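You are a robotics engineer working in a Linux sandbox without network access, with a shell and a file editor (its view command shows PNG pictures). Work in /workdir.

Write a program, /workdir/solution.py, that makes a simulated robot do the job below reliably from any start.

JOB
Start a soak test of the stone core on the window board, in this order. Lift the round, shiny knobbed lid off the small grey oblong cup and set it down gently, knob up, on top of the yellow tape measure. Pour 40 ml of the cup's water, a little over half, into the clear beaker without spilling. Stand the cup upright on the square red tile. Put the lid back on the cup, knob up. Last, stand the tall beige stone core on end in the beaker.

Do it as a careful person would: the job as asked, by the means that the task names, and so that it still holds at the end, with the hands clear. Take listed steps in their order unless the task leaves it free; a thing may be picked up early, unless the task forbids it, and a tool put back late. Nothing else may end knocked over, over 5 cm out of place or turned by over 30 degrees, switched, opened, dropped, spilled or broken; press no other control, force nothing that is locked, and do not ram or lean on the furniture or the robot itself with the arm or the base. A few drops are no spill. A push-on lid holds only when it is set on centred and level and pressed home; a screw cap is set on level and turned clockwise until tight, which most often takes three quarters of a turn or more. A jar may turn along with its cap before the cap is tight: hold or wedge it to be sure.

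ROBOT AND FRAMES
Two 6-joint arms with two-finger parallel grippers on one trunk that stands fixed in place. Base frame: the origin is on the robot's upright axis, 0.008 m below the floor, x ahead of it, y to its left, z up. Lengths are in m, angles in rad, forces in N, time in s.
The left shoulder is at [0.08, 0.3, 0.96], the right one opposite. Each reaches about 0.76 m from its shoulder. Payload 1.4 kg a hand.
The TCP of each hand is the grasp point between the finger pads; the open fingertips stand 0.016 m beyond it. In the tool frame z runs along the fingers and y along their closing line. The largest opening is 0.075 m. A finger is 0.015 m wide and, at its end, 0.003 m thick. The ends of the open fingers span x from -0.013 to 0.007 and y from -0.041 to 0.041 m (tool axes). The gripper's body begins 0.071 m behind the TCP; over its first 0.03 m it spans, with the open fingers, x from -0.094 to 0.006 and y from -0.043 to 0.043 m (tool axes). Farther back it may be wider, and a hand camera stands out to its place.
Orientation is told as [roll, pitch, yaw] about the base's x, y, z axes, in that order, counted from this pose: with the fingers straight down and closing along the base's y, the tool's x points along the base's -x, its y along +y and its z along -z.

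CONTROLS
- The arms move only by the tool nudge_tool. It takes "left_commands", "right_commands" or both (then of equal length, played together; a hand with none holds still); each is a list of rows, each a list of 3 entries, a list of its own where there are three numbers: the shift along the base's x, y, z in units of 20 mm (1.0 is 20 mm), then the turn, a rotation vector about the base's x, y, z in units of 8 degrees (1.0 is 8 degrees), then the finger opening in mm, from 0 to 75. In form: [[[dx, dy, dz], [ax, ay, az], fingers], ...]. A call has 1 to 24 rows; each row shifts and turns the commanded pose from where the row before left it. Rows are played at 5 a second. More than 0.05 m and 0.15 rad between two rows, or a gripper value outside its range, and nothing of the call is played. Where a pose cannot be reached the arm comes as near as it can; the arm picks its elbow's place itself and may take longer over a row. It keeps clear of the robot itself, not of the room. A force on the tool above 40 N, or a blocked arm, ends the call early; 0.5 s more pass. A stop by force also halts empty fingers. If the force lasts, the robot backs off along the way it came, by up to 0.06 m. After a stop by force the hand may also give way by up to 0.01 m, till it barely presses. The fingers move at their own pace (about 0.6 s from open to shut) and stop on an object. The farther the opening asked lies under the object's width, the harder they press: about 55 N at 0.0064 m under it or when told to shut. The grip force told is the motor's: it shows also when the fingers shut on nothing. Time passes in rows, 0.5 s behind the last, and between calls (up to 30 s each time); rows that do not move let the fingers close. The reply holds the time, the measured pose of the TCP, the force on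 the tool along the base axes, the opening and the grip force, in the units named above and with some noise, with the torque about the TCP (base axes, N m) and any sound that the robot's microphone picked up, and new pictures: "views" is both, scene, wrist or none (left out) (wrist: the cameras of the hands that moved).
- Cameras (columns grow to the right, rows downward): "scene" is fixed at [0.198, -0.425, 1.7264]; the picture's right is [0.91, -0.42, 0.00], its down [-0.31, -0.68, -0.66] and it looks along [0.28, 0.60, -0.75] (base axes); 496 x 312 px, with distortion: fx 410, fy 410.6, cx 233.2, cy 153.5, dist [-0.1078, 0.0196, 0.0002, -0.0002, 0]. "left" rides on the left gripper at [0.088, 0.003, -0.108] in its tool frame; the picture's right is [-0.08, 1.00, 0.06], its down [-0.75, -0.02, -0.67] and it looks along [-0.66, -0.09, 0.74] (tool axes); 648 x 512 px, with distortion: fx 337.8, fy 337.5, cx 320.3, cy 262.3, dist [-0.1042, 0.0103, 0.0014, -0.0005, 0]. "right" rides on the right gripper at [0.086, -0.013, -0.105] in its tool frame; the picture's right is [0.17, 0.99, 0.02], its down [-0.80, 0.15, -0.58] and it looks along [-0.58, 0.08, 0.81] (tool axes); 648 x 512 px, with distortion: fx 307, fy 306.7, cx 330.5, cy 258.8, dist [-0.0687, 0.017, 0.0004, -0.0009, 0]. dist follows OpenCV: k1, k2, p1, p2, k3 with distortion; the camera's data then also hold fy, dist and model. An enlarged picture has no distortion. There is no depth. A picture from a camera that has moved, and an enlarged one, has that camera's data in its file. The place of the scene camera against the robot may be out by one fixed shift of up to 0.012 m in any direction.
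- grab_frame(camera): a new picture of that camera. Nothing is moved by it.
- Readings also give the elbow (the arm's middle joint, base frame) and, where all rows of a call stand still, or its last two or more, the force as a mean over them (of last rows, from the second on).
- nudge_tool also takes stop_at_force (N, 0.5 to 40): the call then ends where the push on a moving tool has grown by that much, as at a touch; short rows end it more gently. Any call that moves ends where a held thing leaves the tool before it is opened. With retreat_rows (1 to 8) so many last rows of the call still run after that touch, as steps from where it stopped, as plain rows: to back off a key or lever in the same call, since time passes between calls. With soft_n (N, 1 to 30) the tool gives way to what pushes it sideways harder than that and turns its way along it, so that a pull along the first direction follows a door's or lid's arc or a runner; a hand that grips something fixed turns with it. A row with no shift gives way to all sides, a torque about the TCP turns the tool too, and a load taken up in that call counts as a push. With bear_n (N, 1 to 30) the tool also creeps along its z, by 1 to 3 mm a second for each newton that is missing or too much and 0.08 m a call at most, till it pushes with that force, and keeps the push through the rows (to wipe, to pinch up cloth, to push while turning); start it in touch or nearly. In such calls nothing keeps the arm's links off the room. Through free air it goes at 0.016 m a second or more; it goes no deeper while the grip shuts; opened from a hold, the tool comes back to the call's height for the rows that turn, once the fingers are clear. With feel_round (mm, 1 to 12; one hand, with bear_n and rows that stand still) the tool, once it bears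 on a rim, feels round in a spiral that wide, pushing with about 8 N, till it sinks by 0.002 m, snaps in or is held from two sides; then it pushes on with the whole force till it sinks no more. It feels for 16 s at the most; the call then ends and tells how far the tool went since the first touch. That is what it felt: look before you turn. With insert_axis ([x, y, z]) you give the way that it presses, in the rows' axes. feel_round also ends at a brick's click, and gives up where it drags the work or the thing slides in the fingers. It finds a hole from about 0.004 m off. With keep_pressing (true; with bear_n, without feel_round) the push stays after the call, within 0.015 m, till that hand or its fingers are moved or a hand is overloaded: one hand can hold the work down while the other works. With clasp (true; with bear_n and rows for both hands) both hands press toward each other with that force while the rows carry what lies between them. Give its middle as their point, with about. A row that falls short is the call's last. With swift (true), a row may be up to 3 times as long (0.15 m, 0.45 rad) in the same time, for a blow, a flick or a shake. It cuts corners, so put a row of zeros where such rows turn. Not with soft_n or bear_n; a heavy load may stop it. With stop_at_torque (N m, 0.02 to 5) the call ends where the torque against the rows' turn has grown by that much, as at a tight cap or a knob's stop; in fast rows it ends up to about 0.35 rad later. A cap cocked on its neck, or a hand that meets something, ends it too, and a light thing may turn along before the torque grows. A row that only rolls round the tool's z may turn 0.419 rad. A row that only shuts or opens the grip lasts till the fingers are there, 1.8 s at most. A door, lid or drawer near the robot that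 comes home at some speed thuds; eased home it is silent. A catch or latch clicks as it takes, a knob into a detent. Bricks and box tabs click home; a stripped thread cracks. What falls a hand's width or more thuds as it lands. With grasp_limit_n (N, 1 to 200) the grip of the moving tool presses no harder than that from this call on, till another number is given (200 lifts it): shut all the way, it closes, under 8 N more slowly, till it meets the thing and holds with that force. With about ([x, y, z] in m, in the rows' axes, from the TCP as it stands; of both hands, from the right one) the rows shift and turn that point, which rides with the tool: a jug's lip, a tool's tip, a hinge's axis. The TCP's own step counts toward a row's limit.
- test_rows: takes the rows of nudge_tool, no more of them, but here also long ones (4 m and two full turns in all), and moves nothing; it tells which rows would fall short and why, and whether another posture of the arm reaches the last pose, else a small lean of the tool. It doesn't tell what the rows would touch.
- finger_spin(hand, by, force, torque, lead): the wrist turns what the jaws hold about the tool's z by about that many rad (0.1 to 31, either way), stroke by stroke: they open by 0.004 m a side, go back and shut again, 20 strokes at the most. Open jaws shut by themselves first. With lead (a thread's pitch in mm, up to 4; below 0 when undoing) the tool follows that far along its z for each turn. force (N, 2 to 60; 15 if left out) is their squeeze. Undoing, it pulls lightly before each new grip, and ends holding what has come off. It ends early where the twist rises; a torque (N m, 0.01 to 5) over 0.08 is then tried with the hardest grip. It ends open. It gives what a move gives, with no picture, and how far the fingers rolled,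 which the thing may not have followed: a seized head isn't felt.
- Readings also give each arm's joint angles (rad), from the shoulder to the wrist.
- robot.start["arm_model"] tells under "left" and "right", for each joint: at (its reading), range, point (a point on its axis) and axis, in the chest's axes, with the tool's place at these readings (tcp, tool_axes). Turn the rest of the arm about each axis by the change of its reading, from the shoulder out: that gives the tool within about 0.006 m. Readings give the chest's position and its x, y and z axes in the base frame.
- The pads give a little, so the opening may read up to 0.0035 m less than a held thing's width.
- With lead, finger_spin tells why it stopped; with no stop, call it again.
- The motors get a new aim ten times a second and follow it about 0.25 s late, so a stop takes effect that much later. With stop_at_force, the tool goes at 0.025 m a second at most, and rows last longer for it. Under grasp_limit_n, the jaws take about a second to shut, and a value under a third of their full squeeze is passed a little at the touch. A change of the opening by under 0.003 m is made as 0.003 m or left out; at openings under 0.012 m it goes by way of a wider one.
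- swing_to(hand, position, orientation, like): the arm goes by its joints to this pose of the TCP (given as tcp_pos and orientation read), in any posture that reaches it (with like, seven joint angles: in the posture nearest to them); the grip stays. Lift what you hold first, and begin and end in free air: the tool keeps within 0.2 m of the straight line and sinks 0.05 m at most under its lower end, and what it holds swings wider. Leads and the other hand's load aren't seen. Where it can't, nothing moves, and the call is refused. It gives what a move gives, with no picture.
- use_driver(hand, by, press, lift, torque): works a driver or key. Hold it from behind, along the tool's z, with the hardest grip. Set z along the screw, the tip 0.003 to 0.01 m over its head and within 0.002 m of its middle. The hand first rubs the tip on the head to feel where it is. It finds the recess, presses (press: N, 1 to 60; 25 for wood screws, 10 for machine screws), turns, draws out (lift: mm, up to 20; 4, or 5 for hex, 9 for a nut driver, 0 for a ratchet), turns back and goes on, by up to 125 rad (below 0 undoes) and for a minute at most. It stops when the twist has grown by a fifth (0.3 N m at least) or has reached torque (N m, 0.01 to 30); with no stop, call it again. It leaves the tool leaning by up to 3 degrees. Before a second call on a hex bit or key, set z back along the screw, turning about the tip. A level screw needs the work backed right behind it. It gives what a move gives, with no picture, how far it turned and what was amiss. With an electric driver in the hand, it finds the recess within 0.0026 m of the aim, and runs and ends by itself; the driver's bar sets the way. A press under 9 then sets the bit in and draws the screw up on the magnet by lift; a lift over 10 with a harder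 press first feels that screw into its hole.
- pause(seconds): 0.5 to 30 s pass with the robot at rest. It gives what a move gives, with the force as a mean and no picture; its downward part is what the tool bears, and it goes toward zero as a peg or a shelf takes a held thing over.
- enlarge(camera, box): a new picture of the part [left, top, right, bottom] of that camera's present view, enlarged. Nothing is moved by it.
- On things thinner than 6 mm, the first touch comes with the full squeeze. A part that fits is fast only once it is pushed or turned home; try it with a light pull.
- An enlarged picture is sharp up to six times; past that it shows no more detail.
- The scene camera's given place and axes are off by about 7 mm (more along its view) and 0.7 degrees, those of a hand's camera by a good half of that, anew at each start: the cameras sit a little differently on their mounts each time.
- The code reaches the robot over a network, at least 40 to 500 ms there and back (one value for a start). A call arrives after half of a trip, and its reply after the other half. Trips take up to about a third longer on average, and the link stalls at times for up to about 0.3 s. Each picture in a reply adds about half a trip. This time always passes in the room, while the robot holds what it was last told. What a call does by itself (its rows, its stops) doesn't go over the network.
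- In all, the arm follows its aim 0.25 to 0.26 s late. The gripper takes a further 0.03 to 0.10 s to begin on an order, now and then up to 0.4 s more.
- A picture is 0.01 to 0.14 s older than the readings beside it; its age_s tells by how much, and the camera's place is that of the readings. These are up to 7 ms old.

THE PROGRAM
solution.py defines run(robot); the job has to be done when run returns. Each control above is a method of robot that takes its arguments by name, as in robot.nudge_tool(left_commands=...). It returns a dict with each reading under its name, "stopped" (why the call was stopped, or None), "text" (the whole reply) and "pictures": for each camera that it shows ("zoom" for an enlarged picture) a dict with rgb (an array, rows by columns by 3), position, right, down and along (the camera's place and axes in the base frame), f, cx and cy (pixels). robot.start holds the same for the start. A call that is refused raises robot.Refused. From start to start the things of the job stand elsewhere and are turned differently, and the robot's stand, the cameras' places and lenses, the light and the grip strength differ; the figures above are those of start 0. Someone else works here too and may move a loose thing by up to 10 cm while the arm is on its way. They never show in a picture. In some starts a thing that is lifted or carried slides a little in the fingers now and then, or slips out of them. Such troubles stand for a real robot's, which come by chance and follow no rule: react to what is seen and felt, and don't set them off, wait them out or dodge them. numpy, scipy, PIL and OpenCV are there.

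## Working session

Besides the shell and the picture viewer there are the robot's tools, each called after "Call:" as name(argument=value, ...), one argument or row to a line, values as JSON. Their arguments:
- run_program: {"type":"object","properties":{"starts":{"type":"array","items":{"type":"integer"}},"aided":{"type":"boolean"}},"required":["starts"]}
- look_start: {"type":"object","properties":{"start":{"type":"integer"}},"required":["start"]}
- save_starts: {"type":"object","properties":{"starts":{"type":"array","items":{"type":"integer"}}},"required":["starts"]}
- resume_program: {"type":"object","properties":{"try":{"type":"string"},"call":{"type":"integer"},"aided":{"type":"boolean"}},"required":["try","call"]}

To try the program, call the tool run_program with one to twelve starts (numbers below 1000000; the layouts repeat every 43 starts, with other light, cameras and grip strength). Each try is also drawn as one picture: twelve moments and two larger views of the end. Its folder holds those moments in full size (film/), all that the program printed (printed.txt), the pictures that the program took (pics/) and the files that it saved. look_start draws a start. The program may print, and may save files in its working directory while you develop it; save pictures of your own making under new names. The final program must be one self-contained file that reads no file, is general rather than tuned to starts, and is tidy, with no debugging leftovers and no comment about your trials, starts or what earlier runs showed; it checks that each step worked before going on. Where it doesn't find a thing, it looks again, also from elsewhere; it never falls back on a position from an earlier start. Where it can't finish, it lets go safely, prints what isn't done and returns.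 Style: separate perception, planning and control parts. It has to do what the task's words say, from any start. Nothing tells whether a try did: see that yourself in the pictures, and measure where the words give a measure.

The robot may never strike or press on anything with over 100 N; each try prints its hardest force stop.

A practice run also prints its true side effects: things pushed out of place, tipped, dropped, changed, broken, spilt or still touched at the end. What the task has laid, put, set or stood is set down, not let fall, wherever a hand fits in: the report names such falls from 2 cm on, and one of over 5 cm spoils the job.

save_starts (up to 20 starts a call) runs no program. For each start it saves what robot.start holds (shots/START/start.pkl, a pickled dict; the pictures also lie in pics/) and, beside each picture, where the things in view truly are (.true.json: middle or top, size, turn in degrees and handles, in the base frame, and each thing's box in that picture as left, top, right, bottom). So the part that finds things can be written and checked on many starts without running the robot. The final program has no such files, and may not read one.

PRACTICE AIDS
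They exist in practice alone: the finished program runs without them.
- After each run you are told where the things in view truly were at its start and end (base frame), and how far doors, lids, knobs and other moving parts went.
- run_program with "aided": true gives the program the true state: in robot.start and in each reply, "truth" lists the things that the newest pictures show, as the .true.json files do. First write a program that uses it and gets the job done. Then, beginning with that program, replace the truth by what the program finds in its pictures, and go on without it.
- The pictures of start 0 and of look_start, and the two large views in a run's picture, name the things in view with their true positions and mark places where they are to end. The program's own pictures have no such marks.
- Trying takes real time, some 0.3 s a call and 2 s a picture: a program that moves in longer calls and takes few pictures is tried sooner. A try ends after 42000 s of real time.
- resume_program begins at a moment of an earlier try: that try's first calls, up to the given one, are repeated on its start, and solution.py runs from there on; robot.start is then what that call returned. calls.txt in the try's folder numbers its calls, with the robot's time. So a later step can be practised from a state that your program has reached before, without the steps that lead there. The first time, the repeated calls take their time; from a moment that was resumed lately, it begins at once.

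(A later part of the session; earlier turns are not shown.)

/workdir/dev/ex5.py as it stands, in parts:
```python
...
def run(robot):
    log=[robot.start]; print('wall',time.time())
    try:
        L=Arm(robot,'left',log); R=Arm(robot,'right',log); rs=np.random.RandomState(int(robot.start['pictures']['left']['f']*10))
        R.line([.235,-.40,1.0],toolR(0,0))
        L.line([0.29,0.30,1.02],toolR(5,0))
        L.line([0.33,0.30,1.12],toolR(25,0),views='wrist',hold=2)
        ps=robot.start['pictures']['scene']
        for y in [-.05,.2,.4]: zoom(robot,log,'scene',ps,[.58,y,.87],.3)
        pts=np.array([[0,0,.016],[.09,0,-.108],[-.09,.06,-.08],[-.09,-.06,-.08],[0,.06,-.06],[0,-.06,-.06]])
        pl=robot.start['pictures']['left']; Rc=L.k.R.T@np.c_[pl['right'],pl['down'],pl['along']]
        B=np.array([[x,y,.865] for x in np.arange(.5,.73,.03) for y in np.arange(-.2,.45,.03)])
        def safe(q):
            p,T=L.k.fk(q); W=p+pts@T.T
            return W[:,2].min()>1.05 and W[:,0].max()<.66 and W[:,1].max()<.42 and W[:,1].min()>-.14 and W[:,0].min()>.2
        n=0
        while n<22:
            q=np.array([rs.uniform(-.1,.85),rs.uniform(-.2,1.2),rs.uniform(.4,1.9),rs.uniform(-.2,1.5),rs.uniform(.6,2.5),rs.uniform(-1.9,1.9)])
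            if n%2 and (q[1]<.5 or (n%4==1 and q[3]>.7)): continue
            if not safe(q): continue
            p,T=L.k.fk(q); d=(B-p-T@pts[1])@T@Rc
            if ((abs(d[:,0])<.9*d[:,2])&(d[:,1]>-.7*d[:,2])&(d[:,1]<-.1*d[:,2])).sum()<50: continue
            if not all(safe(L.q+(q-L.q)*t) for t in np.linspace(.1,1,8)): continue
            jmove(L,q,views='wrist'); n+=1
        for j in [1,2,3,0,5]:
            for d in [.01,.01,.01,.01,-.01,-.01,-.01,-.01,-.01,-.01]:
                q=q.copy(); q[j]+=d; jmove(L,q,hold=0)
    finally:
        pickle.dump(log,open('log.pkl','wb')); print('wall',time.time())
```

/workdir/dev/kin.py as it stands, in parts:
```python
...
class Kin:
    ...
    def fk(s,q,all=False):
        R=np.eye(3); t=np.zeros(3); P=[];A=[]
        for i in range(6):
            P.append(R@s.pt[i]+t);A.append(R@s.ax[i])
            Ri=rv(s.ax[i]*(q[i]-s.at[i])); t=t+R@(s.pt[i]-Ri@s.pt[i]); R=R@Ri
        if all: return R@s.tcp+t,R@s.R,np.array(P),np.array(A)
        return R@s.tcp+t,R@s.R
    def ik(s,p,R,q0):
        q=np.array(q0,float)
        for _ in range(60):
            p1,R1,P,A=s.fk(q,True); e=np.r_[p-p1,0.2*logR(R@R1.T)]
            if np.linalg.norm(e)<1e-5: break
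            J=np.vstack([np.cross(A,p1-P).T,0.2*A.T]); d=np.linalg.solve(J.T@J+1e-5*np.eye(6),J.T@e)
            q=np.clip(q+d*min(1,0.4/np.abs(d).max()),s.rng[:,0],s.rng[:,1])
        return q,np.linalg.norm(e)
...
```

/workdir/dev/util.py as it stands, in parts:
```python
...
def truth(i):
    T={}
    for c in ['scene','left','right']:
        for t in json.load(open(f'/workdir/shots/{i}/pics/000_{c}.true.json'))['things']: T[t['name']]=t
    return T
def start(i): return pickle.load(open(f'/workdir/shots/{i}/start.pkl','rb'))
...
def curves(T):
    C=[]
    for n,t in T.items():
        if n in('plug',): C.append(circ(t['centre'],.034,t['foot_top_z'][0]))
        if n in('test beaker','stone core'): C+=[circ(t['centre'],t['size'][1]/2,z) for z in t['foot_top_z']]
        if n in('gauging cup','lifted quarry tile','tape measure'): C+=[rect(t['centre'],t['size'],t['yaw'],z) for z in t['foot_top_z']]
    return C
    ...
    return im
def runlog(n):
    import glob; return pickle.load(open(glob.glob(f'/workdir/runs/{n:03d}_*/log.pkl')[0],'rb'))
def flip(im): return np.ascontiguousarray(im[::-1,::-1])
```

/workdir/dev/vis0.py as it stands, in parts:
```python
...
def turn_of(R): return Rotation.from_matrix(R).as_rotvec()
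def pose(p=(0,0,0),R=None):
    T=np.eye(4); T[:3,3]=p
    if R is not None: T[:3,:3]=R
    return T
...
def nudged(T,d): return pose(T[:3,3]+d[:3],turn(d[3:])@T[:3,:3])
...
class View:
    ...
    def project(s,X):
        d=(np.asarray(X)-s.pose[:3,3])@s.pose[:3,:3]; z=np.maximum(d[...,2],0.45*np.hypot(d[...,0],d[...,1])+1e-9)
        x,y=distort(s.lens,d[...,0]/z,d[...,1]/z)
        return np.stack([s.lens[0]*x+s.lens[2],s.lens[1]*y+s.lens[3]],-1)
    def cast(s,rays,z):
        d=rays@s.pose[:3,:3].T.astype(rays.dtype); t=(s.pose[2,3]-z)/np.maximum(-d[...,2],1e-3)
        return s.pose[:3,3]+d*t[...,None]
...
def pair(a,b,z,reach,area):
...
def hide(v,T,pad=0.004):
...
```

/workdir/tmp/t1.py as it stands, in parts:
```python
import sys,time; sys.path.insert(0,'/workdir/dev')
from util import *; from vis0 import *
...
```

Call:
run_program(
  starts=[6,11,29],
)

```text
start 6: the program ran to its end; ended at 172 s after 83 calls; force stops 0; side effects: none; picture: runs/007_start6/film.png
truly, at the start (base frame, m): plug middle [0.593, -0.08, 0.948], turned 33.0 degrees; tape measure middle [0.596, 0.055, 0.886], turned -155.0 degrees; gauging cup middle [0.593, -0.08, 0.897], turned 33.0 degrees; test beaker middle [0.622, 0.164, 0.905], turned -82.0 degrees; lifted quarry tile middle [0.582, 0.359, 0.87], turned 175.0 degrees; stone core middle [0.703, -0.152, 0.932], turned 104.0 degrees; yellow card middle [0.528, -0.192, 0.861], its own corners [[0.504, -0.164, 0.86], [0.501, -0.219, 0.86], [0.551, -0.221, 0.86], [0.554, -0.166, 0.86]], 100% lying open; scrap of red barrier tape middle [0.623, -0.25, 0.866], its own corners [[0.543, -0.24, 0.86], [0.554, -0.29, 0.864], [0.703, -0.26, 0.862], [0.694, -0.211, 0.86]], 81% lying open; tape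 measure hook middle [0.559, 0.037, 0.872], slid to -0.0 (shut 0.0, open 0.071); laser level middle [0.654, 0.57, 0.981], turned -107.0 degrees
truly, at the end (base frame, m): plug middle [0.593, -0.08, 0.948], turned 33.0 degrees; tape measure middle [0.596, 0.055, 0.886], turned -155.0 degrees; gauging cup middle [0.593, -0.08, 0.897], turned 33.0 degrees; test beaker middle [0.622, 0.164, 0.905], turned -82.0 degrees; lifted quarry tile middle [0.582, 0.359, 0.87], turned 175.0 degrees; stone core middle [0.703, -0.152, 0.932], turned 104.0 degrees; tape measure hook middle [0.559, 0.037, 0.872], slid to -0.0 (shut 0.0, open 0.071); yellow card middle [0.528, -0.192, 0.861], its own corners [[0.504, -0.164, 0.86], [0.501, -0.219, 0.86], [0.551, -0.221, 0.86], [0.554, -0.166, 0.86]], 100% lying open; front window right casement middle [0.837, -0.038, 1.442], turned to 0.0 degrees (shut 0.0, open 75.0); scrap of red barrier tape middle [0.623, -0.25, 0.866], its own corners [[0.543, -0.24, 0.86], [0.554, -0.29, 0.864], [0.703, -0.26, 0.862], [0.694, -0.211, 0.86]], 81% lying open
truly, parts that move: tape measure hook slides from 0 (shut) to 71 (open) mm: -0 at the start, -0 to -0 on the way, -0 at the end; laser level head turns from 0 (shut) to 360 (open) degrees: 0 at the start, 0 to 0 on the way, 0 at the end; laser level power button slides from 0 (shut) to 3 (open) mm: -0 at the start, -0 to -0 on the way, -0 at the end; front window right casement turns from 0 (shut) to 75 (open) degrees: 0 at the start, 0 to 0 on the way, 0 at the end; front window left casement turns from 0 (shut) to 75 (open) degrees: 0 at the start, 0 to 0 on the way, 0 at the end
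wall 1799068478.0919485
wall 1799068703.1401985

start 11: the program ran to its end; ended at 164 s after 82 calls; force stops 0; side effects: none; picture: runs/007_start11/film.png
truly, at the start (base frame, m): plug middle [0.552, -0.002, 0.959], turned -116.0 degrees; tape measure middle [0.592, 0.106, 0.898], turned 95.0 degrees; gauging cup middle [0.557, -0.026, 0.908], turned -127.0 degrees; test beaker middle [0.681, 0.133, 0.916], turned 74.0 degrees; lifted quarry tile middle [0.578, 0.304, 0.881], turned 3.0 degrees; stone core middle [0.722, -0.095, 0.943], turned 161.0 degrees; yellow card middle [0.553, -0.136, 0.872], its own corners [[0.526, -0.11, 0.871], [0.529, -0.164, 0.871], [0.579, -0.162, 0.871], [0.576, -0.107, 0.871]], 100% lying open; tape measure hook middle [0.588, 0.148, 0.883], slid to -0.0 (shut 0.0, open 0.073); scrap of red barrier tape middle [0.654, -0.183, 0.876], its own corners [[0.573, -0.182, 0.871], [0.589, -0.23, 0.875], [0.734, -0.185, 0.873], [0.72, -0.137, 0.871]], 81% lying open; laser level middle [0.599, 0.635, 0.991], turned -101.0 degrees; laser level head middle [0.604, 0.634, 1.026], turned to 0.0 degrees (shut 0.0, open 360.0)
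truly, at the end (base frame, m): plug middle [0.552, -0.002, 0.959], turned -116.0 degrees; tape measure middle [0.592, 0.106, 0.898], turned 95.0 degrees; gauging cup middle [0.557, -0.026, 0.908], turned -127.0 degrees; test beaker middle [0.681, 0.133, 0.916], turned 74.0 degrees; lifted quarry tile middle [0.578, 0.304, 0.881], turned 3.0 degrees; stone core middle [0.722, -0.095, 0.943], turned 161.0 degrees; front window right casement middle [0.844, 0.05, 1.453], turned to 0.0 degrees (shut 0.0, open 75.0); yellow card middle [0.553, -0.136, 0.872], its own corners [[0.526, -0.11, 0.871], [0.529, -0.164, 0.871], [0.579, -0.162, 0.871], [0.576, -0.107, 0.871]], 100% lying open
truly, parts that move: tape measure hook slides from 0 (shut) to 73 (open) mm: -0 at the start, -0 to -0 on the way, -0 at the end; laser level head turns from 0 (shut) to 360 (open) degrees: 0 at the start, 0 to 0 on the way, 0 at the end; front window right casement turns from 0 (shut) to 75 (open) degrees: 0 at the start, 0 to 0 on the way, 0 at the end
wall 1799068468.711144
wall 1799068680.5540602

start 29: the program ran to its end; ended at 135 s after 81 calls; force stops 0; side effects: none; picture: runs/007_start29/film.png
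truly, at the start (base frame, m): plug middle [0.618, -0.089, 0.957], turned -179.0 degrees; tape measure middle [0.567, -0.003, 0.895], turned -175.0 degrees; gauging cup middle [0.618, -0.089, 0.906], turned -179.0 degrees; test beaker middle [0.574, 0.158, 0.913], turned -146.0 degrees; lifted quarry tile middle [0.651, 0.344, 0.878], turned 28.0 degrees; stone core middle [0.71, -0.023, 0.941], turned -150.0 degrees; yellow card middle [0.55, -0.175, 0.869], its own corners [[0.527, -0.147, 0.868], [0.524, -0.201, 0.868], [0.574, -0.204, 0.868], [0.577, -0.149, 0.868]], 100% lying open; scrap of red barrier tape middle [0.646, -0.233, 0.874], its own corners [[0.565, -0.223, 0.868], [0.576, -0.274, 0.872], [0.725, -0.244, 0.87], [0.716, -0.195, 0.868]], 81% lying open; tape measure hook middle [0.526, -0.007, 0.881], slid to -0.0 (shut 0.0, open 0.073); laser level middle [0.68, 0.586, 0.989], turned -107.0 degrees
truly, at the end (base frame, m): plug middle [0.618, -0.089, 0.957], turned -179.0 degrees; tape measure middle [0.567, -0.003, 0.895], turned -175.0 degrees; gauging cup middle [0.618, -0.089, 0.906], turned -179.0 degrees; test beaker middle [0.574, 0.158, 0.913], turned -146.0 degrees; lifted quarry tile middle [0.651, 0.344, 0.878], turned 28.0 degrees; stone core middle [0.71, -0.023, 0.941], turned -150.0 degrees; tape measure hook middle [0.526, -0.007, 0.881], slid to -0.0 (shut 0.0, open 0.073); yellow card middle [0.55, -0.175, 0.869], its own corners [[0.527, -0.147, 0.868], [0.524, -0.201, 0.868], [0.574, -0.204, 0.868], [0.577, -0.149, 0.868]], 100% lying open; scrap of red barrier tape middle [0.646, -0.233, 0.874], its own corners [[0.565, -0.223, 0.868], [0.576, -0.274, 0.872], [0.725, -0.244, 0.87], [0.716, -0.195, 0.868]], 81% lying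 open
truly, parts that move: tape measure hook slides from 0 (shut) to 73 (open) mm: -0 at the start, -0 to -0 on the way, -0 at the end; front window right casement turns from 0 (shut) to 75 (open) degrees: 0 at the start, 0 to 0 on the way, 0 at the end
wall 1799068466.3603015
wall 1799068625.5501661
```

```bash
cd /workdir; grep wall runs/00[789]*/printed.txt
```

```text
runs/007_start11/printed.txt:wall 1799068468.711144
runs/007_start11/printed.txt:wall 1799068680.5540602
runs/007_start29/printed.txt:wall 1799068466.3603015
runs/007_start29/printed.txt:wall 1799068625.5501661
runs/007_start6/printed.txt:wall 1799068478.0919485
runs/007_start6/printed.txt:wall 1799068703.1401985
```

```bash
cd /workdir; sed -i 's#^def runlog(n):#def runlog(n,s="*"):#; s#{n:03d}_\*/log.pkl#{n:03d}_start{s}/log.pkl#' dev/util.py; cat > tmp/t2.py <<'E'
import sys,time; sys.path.insert(0,'/workdir/dev')
from util import *; from vis0 import *
cv2.setNumThreads(1)
np.set_printoptions(precision=2,suppress=True,linewidth=200)
s=int(sys.argv[1]); T=truth(s); z=T['gauging cup']['foot_top_z'][0]+.0005
log=runlog(7,s); V=[View(r['pictures']['left'],r,'left') for r in log[1:] if 'left' in r['pictures']]
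Z=[View(r['pictures']['zoom']) for r in log if 'zoom' in r['pictures']]
area=lambda X:(X[...,0]>.47)&(X[...,0]<.78)&(X[...,1]>-.25)&(X[...,1]<.55)
def bundle(V,M,z,fixed=()):
    n=len(V)
    for it in range(8):
        H=np.zeros((6*n,6*n)); g=np.zeros(6*n); rr=[]
        for i,v in enumerate(V):
            w=np.array([1/.01]*3+[1/.06]*3)**2*(1 if v.side else .1); e=np.r_[v.pose[:3,3]-v.read[:3,3],turn_of(v.pose[:3,:3]@v.read[:3,:3].T)]
            H[6*i:6*i+6,6*i:6*i+6]+=np.diag(w); g[6*i:6*i+6]+=w*e
        for i,j,ra,uv in M:
            f=lambda:(V[j].project(V[i].cast(ra,z))-uv).ravel()
            r=f(); J=[]
            for k in(i,j):
                P=V[k].pose
                for d in np.eye(6)*1e-6: V[k].pose=nudged(P,d); J.append((f()-r)/1e-6)
                V[k].pose=P
            J=np.array(J).T; e=np.hypot(*r.reshape(-1,2).T); rr+=list(e); w=np.repeat(1/(1+(e/max(.6,30*.3**it))**2),2)/.5**2
            ix=np.r_[6*i:6*i+6,6*j:6*j+6]; H[np.ix_(ix,ix)]+=J.T@(J*w[:,None]); g[ix]+=J.T@(w*r)
        d=-np.linalg.solve(H,g)
        for i,v in enumerate(V): v.pose=nudged(v.pose,d[6*i:6*i+6])
    print('median px',np.median(rr),len(rr))
A=Z+V; M=[]
for j in range(1,len(A)):
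    for i in {1,3,j-1}:
        if i<j:
            m=pair(A[i],A[j],z,36,area)
            if m and len(m[0])>20: M.append((i,j,*m))
bundle(A,M,z)
for v in A: hide(v,T)
M=[]
for j in range(1,len(A)):
    for i in {0,1,2,3,j-1,j-2,j-3,j-5}:
        if 0<=i<j:
            m=pair(A[i],A[j],z,5,area)
            if m and len(m[0])>12: M.append((i,j,*m))
bundle(A,M,z)
cnt=[sum(len(m[2]) for m in M if k in m[:2]) for k in range(len(A))]
for v in Z: print('scene',(v.pose-v.read)[:3,3]*1000,np.degrees(turn_of(v.pose[:3,:3]@v.read[:3,:3].T)))
pickle.dump([(v.q,v.pose,v.mount,v.tool,c,v.r['cmd']) for v,c in zip(V,cnt[3:])],open(f'tmp/poses{s}.pkl','wb'))
pickle.dump([v.pose for v in A],open(f'tmp/allposes{s}.pkl','wb'))
for v,c in zip(V,cnt[3:]):
    Tt=v.pose@inv(v.mount)
    if s==6: print(c,v.q,(Tt-v.tool)[:3,3]*1000,np.degrees(turn_of(Tt[:3,:3]@v.tool[:3,:3].T)))
E
export OMP_NUM_THREADS=1; time (python3 tmp/t2.py 6 & python3 tmp/t2.py 11; python3 tmp/t2.py 29; wait)
```

```text
median px 0.2834220132403541 3116
median px 0.1922853122240946 2638
scene [-4.3  -6.17 -1.08] [ 0.   -0.24  0.1 ]
scene [-4.21 -6.1  -1.27] [ 0.02 -0.24  0.11]
scene [-4.58 -6.65 -2.21] [ 0.08 -0.25  0.09]
median px 0.30386433198893253 3979
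median px 0.19259042135612078 4467
scene [ 6.98  0.34 -0.94] [ 0.46  0.28 -0.43]
scene [ 5.64  0.02 -1.19] [ 0.5   0.22 -0.46]
scene [ 5.07 -0.03 -2.2 ] [ 0.53  0.17 -0.48]
900 [ 0.   -0.09  1.35  1.45  1.57 -0.01] [9.76 9.2  2.46] [ 0.88 -3.57  0.48]
203 [-0.06 -0.12  1.74  1.33  0.91  1.02] [ 2.7   7.97 -8.21] [ 1.87 -2.82  0.13]
103 [ 0.08  0.6   0.84  0.69  0.9  -1.28] [ 0.97 -1.38  9.97] [-0.41 -2.32  0.72]
452 [0.02 0.23 0.86 1.2  1.29 1.72] [3.02 7.35 3.09] [ 0.6  -2.46  0.97]
490 [ 0.72  0.53  0.58  1.3   2.1  -1.57] [-1.44 -5.36  6.46] [-1.53 -2.7   0.33]
342 [0.42 0.3  1.27 0.83 1.17 0.38] [ 6.13 -1.82  3.21] [-0.15 -3.02  0.9 ]
197 [ 0.1   0.6   0.97  0.68  1.07 -1.14] [ 2.21 -3.93 11.25] [-0.23 -2.61  0.47]
239 [ 0.75 -0.07  0.69  1.47  2.02 -1.68] [-3.67 -2.13 11.07] [-2.11 -2.41  0.33]
310 [0.64 0.66 0.61 1.22 1.93 0.81] [3.97 0.17 6.08] [-0.73 -3.36  0.46]
238 [-0.09 -0.17  1.57  1.27  1.45  0.8 ] [ 6.66 12.13  1.63] [ 1.42 -3.07  0.61]
192 [-0.09  0.53  1.13  0.56  0.71 -1.35] [ 1.58 -2.2   9.76] [ 0.25 -2.19  0.53]
319 [0.53 0.14 1.02 1.28 1.89 1.18] [4.87 5.27 6.5 ] [-0.49 -3.35  0.93]
232 [ 0.55  0.52  0.97  1.12  2.28 -1.8 ] [ 0.28 -2.79  3.27] [-0.93 -3.04  0.25]
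426 [0.28 0.33 1.13 1.07 1.97 0.21] [7.57 3.17 6.71] [ 0.03 -3.56  0.22]
79 [ 0.36  0.55  1.05  0.61  1.17 -1.07] [ 1.39 -2.9  10.05] [-0.8  -2.49  0.77]
264 [ 0.32  0.16  1.06  1.4   1.44 -1.27] [ 4.37 -4.35  6.03] [-0.43 -3.03  0.2 ]
409 [ 0.69  0.68  0.58  1.38  2.48 -0.99] [ 1.65 -2.73  4.82] [-1.4  -3.36 -0.07]
227 [ 0.48  0.3   0.85  1.42  1.21 -0.13] [ 6.5  -3.87  3.05] [-0.36 -3.31  0.63]
153 [ 0.04  0.53  1.07  0.46  0.85 -1.13] [-0.29 -4.43 12.03] [-0.22 -2.42  0.56]
328 [ 0.71  0.15  1.61  0.49  2.   -0.91] [ 0.37 -3.58  9.71] [-1.64 -2.85  0.28]
451 [0.3  0.69 0.45 1.35 1.39 0.74] [12.74  8.68 -0.01] [ 0.41 -3.03  1.56]
171 [ 0.48 -0.15  1.84  0.78  1.39  1.81] [2.66 6.01 0.43] [ 0.   -2.99  1.13]
252 [ 0.11  0.5   1.22  0.32  0.63 -1.57] [-5.59 -6.22 11.13] [-0.12 -2.19  0.46]
median px 0.33993201887135377 2672
median px 0.19518221763322394 2263
scene [ 10.31  16.41 -25.87] [-0.62  0.01 -2.58]
scene [  7.57  13.25 -28.31] [-0.39 -0.15 -2.61]
scene [  7.34  13.23 -28.04] [-0.39 -0.16 -2.61]
real	0m59.598s
user	1m27.811s
sys	0m5.274s
```

```bash
cd /workdir; cat > tmp/t3.py <<'E'
import sys,time; sys.path.insert(0,'/workdir/dev')
from util import *; from vis0 import *; from kin import Kin
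np.set_printoptions(precision=2,suppress=True,linewidth=220)
def grav(k,q):
    p,R,P,A=k.fk(q,True)
    C=[(1.4,(P[1]+P[2])/2,2),(1.0,(P[2]+P[3])/2,3),(.45,P[3]*.3+P[4]*.7,4),(.4,P[5],5),(.6,p+R@[-.04,0,-.09],6)]
    return np.array([sum(np.cross(c-P[j],[0,0,-9.81*m])@A[j] for m,c,n in C if j<n) for j in range(6)])
for s in [6,11,29]:
    D=[d for d in pickle.load(open(f'tmp/poses{s}.pkl','rb')) if d[4]>70]; k=Kin(start(s),'left'); G=np.array([grav(k,d[0]) for d in D])
    E=np.array([d[0]-k.ik(d[5][1],d[5][2],d[0])[0] for d in D])
    for name,sc in [('offs',[1,0,0,0]),('offs+sag',[1,1,0,0]),('offs+sag+play',[1,1,1,0]),('all',[1,1,1,1])]:
        sig=np.r_[[.03]*6,np.array([.01,.01,.01,.03,.03,.03])*sc[1],[.02*sc[2]]*6,[.01*sc[3]]*6,[.004]*3,[.007]*3,.02,.02,.03]
        def res(x,raw=False):
            y=x*sig; out=[]
            for d,g,e in zip(D,G,E):
                q=d[0]+y[:6]+y[6:12]*g+y[12:18]*np.tanh(g/.05)+y[18:24]*np.tanh(e/.004)
                Tt=pose(*k.fk(q))@inv(pose(*k.fk(d[0])))@d[3]; C=Tt@nudged(d[2],y[24:30])
                o=np.array([.4,.2,.865]); P=(d[1][:3,3]-o)*(1+y[32])+o+[y[30],y[31],0]
                out.append(np.r_[(P-C[:3,3])*1000,np.degrees(turn_of(d[1][:3,:3]@C[:3,:3].T))])
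            out=np.array(out)
            return out if raw else np.r_[(out/[.6,.6,.6,.1,.1,.1]).ravel(),x]
        x=least_squares(res,np.zeros(33),loss='soft_l1',f_scale=2).x; r=res(x,True); y=x*sig*1000
        print(s,name,len(D),'rms',np.sqrt((r**2).mean(0)),'med',np.median(abs(r),0)); print('    ',y[:6],y[6:12],y[12:18],y[18:24],y[24:30],y[30:])
    print(G.min(0),G.max(0))
E
python3 tmp/t3.py
```

```text
6 offs 23 rms [1.33 1.32 0.88 0.18 0.16 0.2 ] med [0.5  0.65 0.37 0.14 0.13 0.1 ]
     [ 13.5   -1.29   3.01 -49.61  27.73   9.16] [-0. -0.  0. -0. -0. -0.] [ 0. -0.  0.  0. -0. -0.] [-0. -0. -0.  0. -0.  0.] [-4.43  1.82  5.49 -0.62 -8.37 -0.98] [ 8.01 -6.69 -2.98]
6 offs+sag 23 rms [1.28 1.31 0.87 0.18 0.09 0.2 ] med [0.41 0.74 0.47 0.13 0.06 0.08]
     [ 11.92  -5.16  -1.77 -55.9   26.41   7.65] [ 0.    0.38  0.86  7.22 -0.78 18.72] [ 0. -0. -0.  0.  0.  0.] [ 0.  0. -0. -0. -0. -0.] [-4.54  1.91  5.73 -1.48 -8.34 -0.91] [ 7.98 -6.07 -2.7 ]
6 offs+sag+play 23 rms [1.25 1.3  0.88 0.18 0.09 0.19] med [0.43 0.67 0.4  0.12 0.06 0.09]
     [ 11.81  -3.79  -0.64 -39.78  26.1    7.4 ] [ -0.     0.4    0.74   6.97 -10.21  -0.26] [ -0.    -1.69  -0.3  -15.85   2.35   2.43] [-0.  0.  0.  0. -0.  0.] [-4.56  1.88  5.76 -1.5  -8.55 -0.98] [ 7.96 -6.04 -2.82]
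6 all 23 rms [1.24 1.03 0.76 0.17 0.09 0.17] med [0.42 0.48 0.38 0.12 0.05 0.05]
     [ 11.29  -3.86   1.89 -41.84  25.95   8.1 ] [  0.     0.52   0.24   7.44 -11.27  -0.27] [  0.    -1.71   0.84 -16.49   2.87  -1.34] [3.03 1.19 0.66 1.34 0.52 1.9 ] [-4.57  2.03  5.19 -1.46 -8.92 -0.97] [ 8.1  -6.16 -3.15]
[ 0.    2.52  3.13  0.38 -0.42 -0.02] [ 0.   10.5   6.04  1.34  0.37  0.02]
11 offs 16 rms [0.7  0.68 0.65 0.12 0.12 0.15] med [0.36 0.49 0.58 0.1  0.08 0.13]
     [11.76 -0.08  4.44 13.72 -3.71 35.66] [ 0.  0. -0. -0.  0.  0.] [ 0. -0. -0. -0.  0.  0.] [-0. -0. -0.  0.  0. -0.] [-0.    3.96  0.35  3.09 -0.25 -3.05] [-2.83 -4.08 -3.84]
11 offs+sag 16 rms [0.43 0.53 0.6  0.08 0.08 0.15] med [0.25 0.33 0.37 0.07 0.03 0.11]
     [11.72 -9.69  7.16 12.14 -3.49 35.25] [-0.    0.82 -0.29  3.7   6.84 37.  ] [ 0. -0.  0.  0. -0.  0.] [ 0.  0. -0. -0. -0.  0.] [-0.03  3.97  0.26  3.63  1.19 -3.12] [-3.66 -3.58 -2.22]
11 offs+sag+play 16 rms [0.45 0.53 0.6  0.08 0.08 0.15] med [0.24 0.33 0.33 0.06 0.04 0.1 ]
     [11.35 -6.62  4.58  8.73 -3.68 35.08] [-0.    0.83 -0.28  3.93  0.74 -0.01] [ 0.   -2.93  2.03  3.85  1.52  4.95] [-0.  0. -0.  0.  0.  0.] [-0.01  3.99  0.3   3.45  1.08 -3.05] [-3.68 -3.45 -2.31]
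11 all 16 rms [0.43 0.41 0.6  0.07 0.06 0.07] med [0.33 0.18 0.3  0.05 0.03 0.05]
     [11.41 -5.49  5.42  6.9  -3.7  34.7 ] [ 0.    0.81 -0.31  2.99  2.63 -0.18] [ 0.   -2.43  2.4   3.06  3.86  1.09] [ 2.9   0.46  0.69  0.96 -1.91  1.13] [-0.11  3.68 -0.13  3.84  1.84 -3.02] [-2.95 -3.62 -3.55]
[ 0.    3.82  4.37  0.43 -0.43 -0.02] [ 0.   10.58  5.84  1.21  0.4   0.02]
29 offs 16 rms [0.92 1.02 1.71 0.24 0.14 0.08] med [0.78 0.63 0.53 0.14 0.1  0.05]
     [ 27.91  -0.32  -1.53 -21.82 -13.64  63.1 ] [-0.  0.  0. -0.  0.  0.] [-0. -0.  0. -0.  0.  0.] [ 0. -0. -0. -0.  0.  0.] [ 11.76  -0.03 -10.33   1.98  -5.43  -2.41] [-10.25  -4.85  17.65]
29 offs+sag 16 rms [0.76 1.   1.83 0.21 0.1  0.07] med [0.53 0.65 0.57 0.09 0.05 0.06]
     [ 26.99  -8.4   -5.49 -25.62 -14.46  62.26] [ -0.     0.8    0.84   5.03   4.51 -13.49] [-0.  0.  0. -0.  0. -0.] [ 0. -0. -0. -0.  0. -0.] [ 11.79   0.   -10.52   1.32  -4.55  -2.24] [-10.94  -4.22  19.09]
29 offs+sag+play 16 rms [0.75 1.   1.82 0.2  0.1  0.08] med [0.54 0.62 0.57 0.09 0.05 0.06]
     [ 27.28  -6.06  -3.44 -18.28 -14.24  62.52] [-0.    0.83  0.77  5.41  0.84 -0.32] [-0.   -2.69 -1.53 -7.92  1.15 -1.7 ] [-0.  0.  0. -0.  0.  0.] [ 11.83   0.01 -10.59   1.43  -4.24  -2.25] [-10.99  -4.29  19.23]
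29 all 16 rms [0.67 0.75 1.66 0.2  0.1  0.05] med [0.52 0.5  0.58 0.08 0.06 0.04]
     [ 27.45  -5.77  -6.39 -16.24 -14.17  62.56] [ 0.    1.    1.12  3.03  1.06 -1.12] [ 0.   -2.56 -2.83 -7.07  0.4  -4.37] [ 2.73  1.02 -1.46 -1.22  1.6   1.43] [ 12.04  -0.1  -11.01   2.01  -4.08  -2.23] [-10.94  -4.48  19.73]
[ 0.    3.48  4.    0.64 -0.33 -0.02] [ 0.   10.74  6.14  1.43  0.39  0.02]
```

```bash
cd /workdir
python3 - <<'E'
import sys; sys.path.insert(0,'/workdir/dev')
from util import *; from kin import *
np.set_printoptions(linewidth=220,formatter={'float':lambda x:f'{x:4.0f}'})
for s in [6,11,29]:
    log=[r for r in runlog(7,s) if 'cmd' in r and r['cmd'][0]=='left']; k=Kin(start(s),'left')
    Q=np.array([np.array(r['left_joint angles'])[[0,1,3,4,5,6]] for r in log]); C=np.array([k.ik(r['cmd'][1],r['cmd'][2],q)[0] for r,q in zip(log,Q)])
    E=(Q-C)*1000; D=np.diff(C,axis=0,prepend=C[:1])*1000
    print('start',s,'dt',np.diff([r['time_s'] for r in log[-8:]]).round(1).tolist())
    for j in range(6):
        e=E[1:-50,j]; d=D[1:-50,j]; print(' j',j+1,'big moves: + %.1f sd %.1f   - %.1f sd %.1f'%(e[d>30].mean(),e[d>30].std(),e[d<-30].mean(),e[d<-30].std()))
    for n,j in enumerate([1,2,3,0,5]):
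        sl=slice(len(log)-51+10*n,len(log)-40+10*n); print(' j',j+1,'cmd',(C[sl,j]-C[sl,j][0])*1000,'got',(Q[sl,j]-C[sl,j][0])*1000)
    if s==6:
        for e,d in zip(E[-51:-28],D[-51:-28]): print(d,e)
E
```

```text
start 6 dt [1.1, 1.0, 1.0, 1.0, 1.0, 1.1, 1.0]
 j 1 big moves: + -4.7 sd 7.1   - 5.4 sd 2.2
 j 2 big moves: + -9.1 sd 9.1   - 11.6 sd 10.0
 j 3 big moves: + -12.8 sd 6.1   - 5.1 sd 16.3
 j 4 big moves: + -3.2 sd 8.8   - 3.9 sd 5.9
 j 5 big moves: + -6.7 sd 7.6   - 8.8 sd 2.6
 j 6 big moves: + -6.4 sd 2.6   - 4.6 sd 5.2
 j 2 cmd [   0   10   20   30   40   30   20   10    0  -10  -20] got [ -14    3    5   19   28   28   26   26   14   10    0]
 j 3 cmd [   0   10   20   30   40   30   20   10   -0  -10  -20] got [  -0    2   17   21   36   36   29   10    5   -2  -12]
 j 4 cmd [   0   10   20   30   40   30   20   10    0  -10  -20] got [   1   12   13   24   24   26   26   10    6   -2  -16]
 j 1 cmd [   0   10   20   30   40   30   20   10    0  -10  -20] got [   4    9   19   30   39   35   25   16    7   -3  -12]
 j 6 cmd [   0   10   20   30   40   30   20   10    0  -10  -20] got [   1    8   18   36   36   36   22   18    6   -4   -9]
[-384  683 -653 -453 -771 -3403] [   7  -14   15   -9   11   13]
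[  -0   10   -0    0   -0   -0] [   7   -7   -0    6    8   -1]
[   0   10    0   -0    0    0] [   5  -15    2   -9    6    6]
[  -0   10   -0    0   -0   -0] [   5  -11   -0   -8    6    3]
[   0   10   -0    0    0   -0] [   4  -12   -0   -6    6    1]
[  -0  -10    0   -0   -0    0] [   4   -2   -0   -1    6    1]
[   0  -10   -0    0    0   -0] [   4    6   -0   -2    6    3]
[   0  -10    0   -0    0    0] [   4   16   -0   -4    4    1]
[  -0  -10   -0    0   -0   -0] [   4   14    3   -8    4    1]
[   0  -10    0   -0    0    0] [   5   20   -5    6    4    1]
[   0  -10    0   -0    0    0] [   5   20   -0   -2    4    1]
[  -0    0   10    0   -0   -0] [   5   15   -8   -2    4    1]
[  -0    0   10    0   -0   -0] [   5   13   -3   -4    4    1]
[  -0    0   10    0   -0   -0] [   4   15   -9   -2    4   -1]
[   0   -0   10   -0    0    0] [   4   13   -4   -6    4   -1]
[   0   -0  -10   -0    0    0] [   4   13    6   -4    3    1]
[   0   -0  -10   -0    0    0] [   4   13    9   -2    4   -1]
[  -0    0  -10    0   -0   -0] [   4   15   -0    3    4    1]
[   0   -0  -10   -0    0    0] [   4   13    5   -1    4    1]
[   0   -0  -10   -0    0    0] [   4   13    8   -1    4    1]
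[   0   -0  -10   -0    0    0] [   4   13    8    1    4    1]
[  -0    0   -0   10   -0   -0] [   4   13    4    2    4   -1]
[  -0    0   -0   10   -0    0] [   4   11    6   -7    4   -1]
start 11 dt [1.0, 1.1, 1.0, 1.0, 1.0, 1.0, 1.0]
 j 1 big moves: + -5.5 sd 2.2   - 3.4 sd 2.2
 j 2 big moves: + -6.6 sd 18.3   - 9.7 sd 3.8
 j 3 big moves: + -5.0 sd 6.8   - 1.9 sd 30.8
 j 4 big moves: + -2.0 sd 18.4   - 2.4 sd 9.4
 j 5 big moves: + -4.3 sd 4.7   - 6.9 sd 2.9
 j 6 big moves: + -6.2 sd 2.8   - 6.7 sd 1.6
 j 2 cmd [   0   10   20   30   40   30   20   10   -0  -10  -20] got [  -9   -0   10   14   31   31   29   29   19    7   -7]
 j 3 cmd [   0   10   20   30   40   30   20   10   -0  -10  -20] got [  -1    4   24   25   41   32   20   18    6    3   -8]
 j 4 cmd [   0   10   20   30   40   30   20   10    0  -10  -20] got [   1    3   17   19   28   31   19    8    8    0   -9]
 j 1 cmd [   0   10   20   30   40   30   20   10    0  -10  -20] got [   1    7   17   29   36   31   24   14    3   -7  -16]
 j 6 cmd [   0   10   20   30   40   30   20   10    0  -10  -20] got [   2   11   18   23   37   36   27   20    1   -5  -15]
start 29 dt [0.8, 0.8, 0.9, 0.8, 0.8, 0.8, 0.8]
 j 1 big moves: + -3.6 sd 2.5   - 2.7 sd 2.2
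 j 2 big moves: + -12.3 sd 5.6   - 7.1 sd 5.0
 j 3 big moves: + -5.3 sd 5.7   - 8.9 sd 10.1
 j 4 big moves: + -6.3 sd 7.3   - 8.5 sd 5.6
 j 5 big moves: + -6.9 sd 3.3   - 8.3 sd 2.6
 j 6 big moves: + -4.3 sd 3.4   - 4.3 sd 3.3
 j 2 cmd [   0   10   20   30   40   30   20   10    0  -10  -20] got [ -11   -2    5   22   24   24   24   22   10    5   -7]
 j 3 cmd [   0   10   20   30   40   30   20   10   -0  -10  -20] got [   1   14   17   29   36   31   26   19   12   -6  -11]
 j 4 cmd [   0   10   20   30   40   30   20   10    0  -10  -20] got [   3    7   14   19   40   38   26   14   -4   -9  -11]
 j 1 cmd [   0   10   20   30   40   30   20   10   -0  -10  -20] got [   4    7   16   30   37   32   21   12    2   -9  -19]
 j 6 cmd [   0   10   20   30   40   30   20   10   -0  -10  -20] got [  -3    4   11   27   30   29   25   13    2   -8  -17]
```

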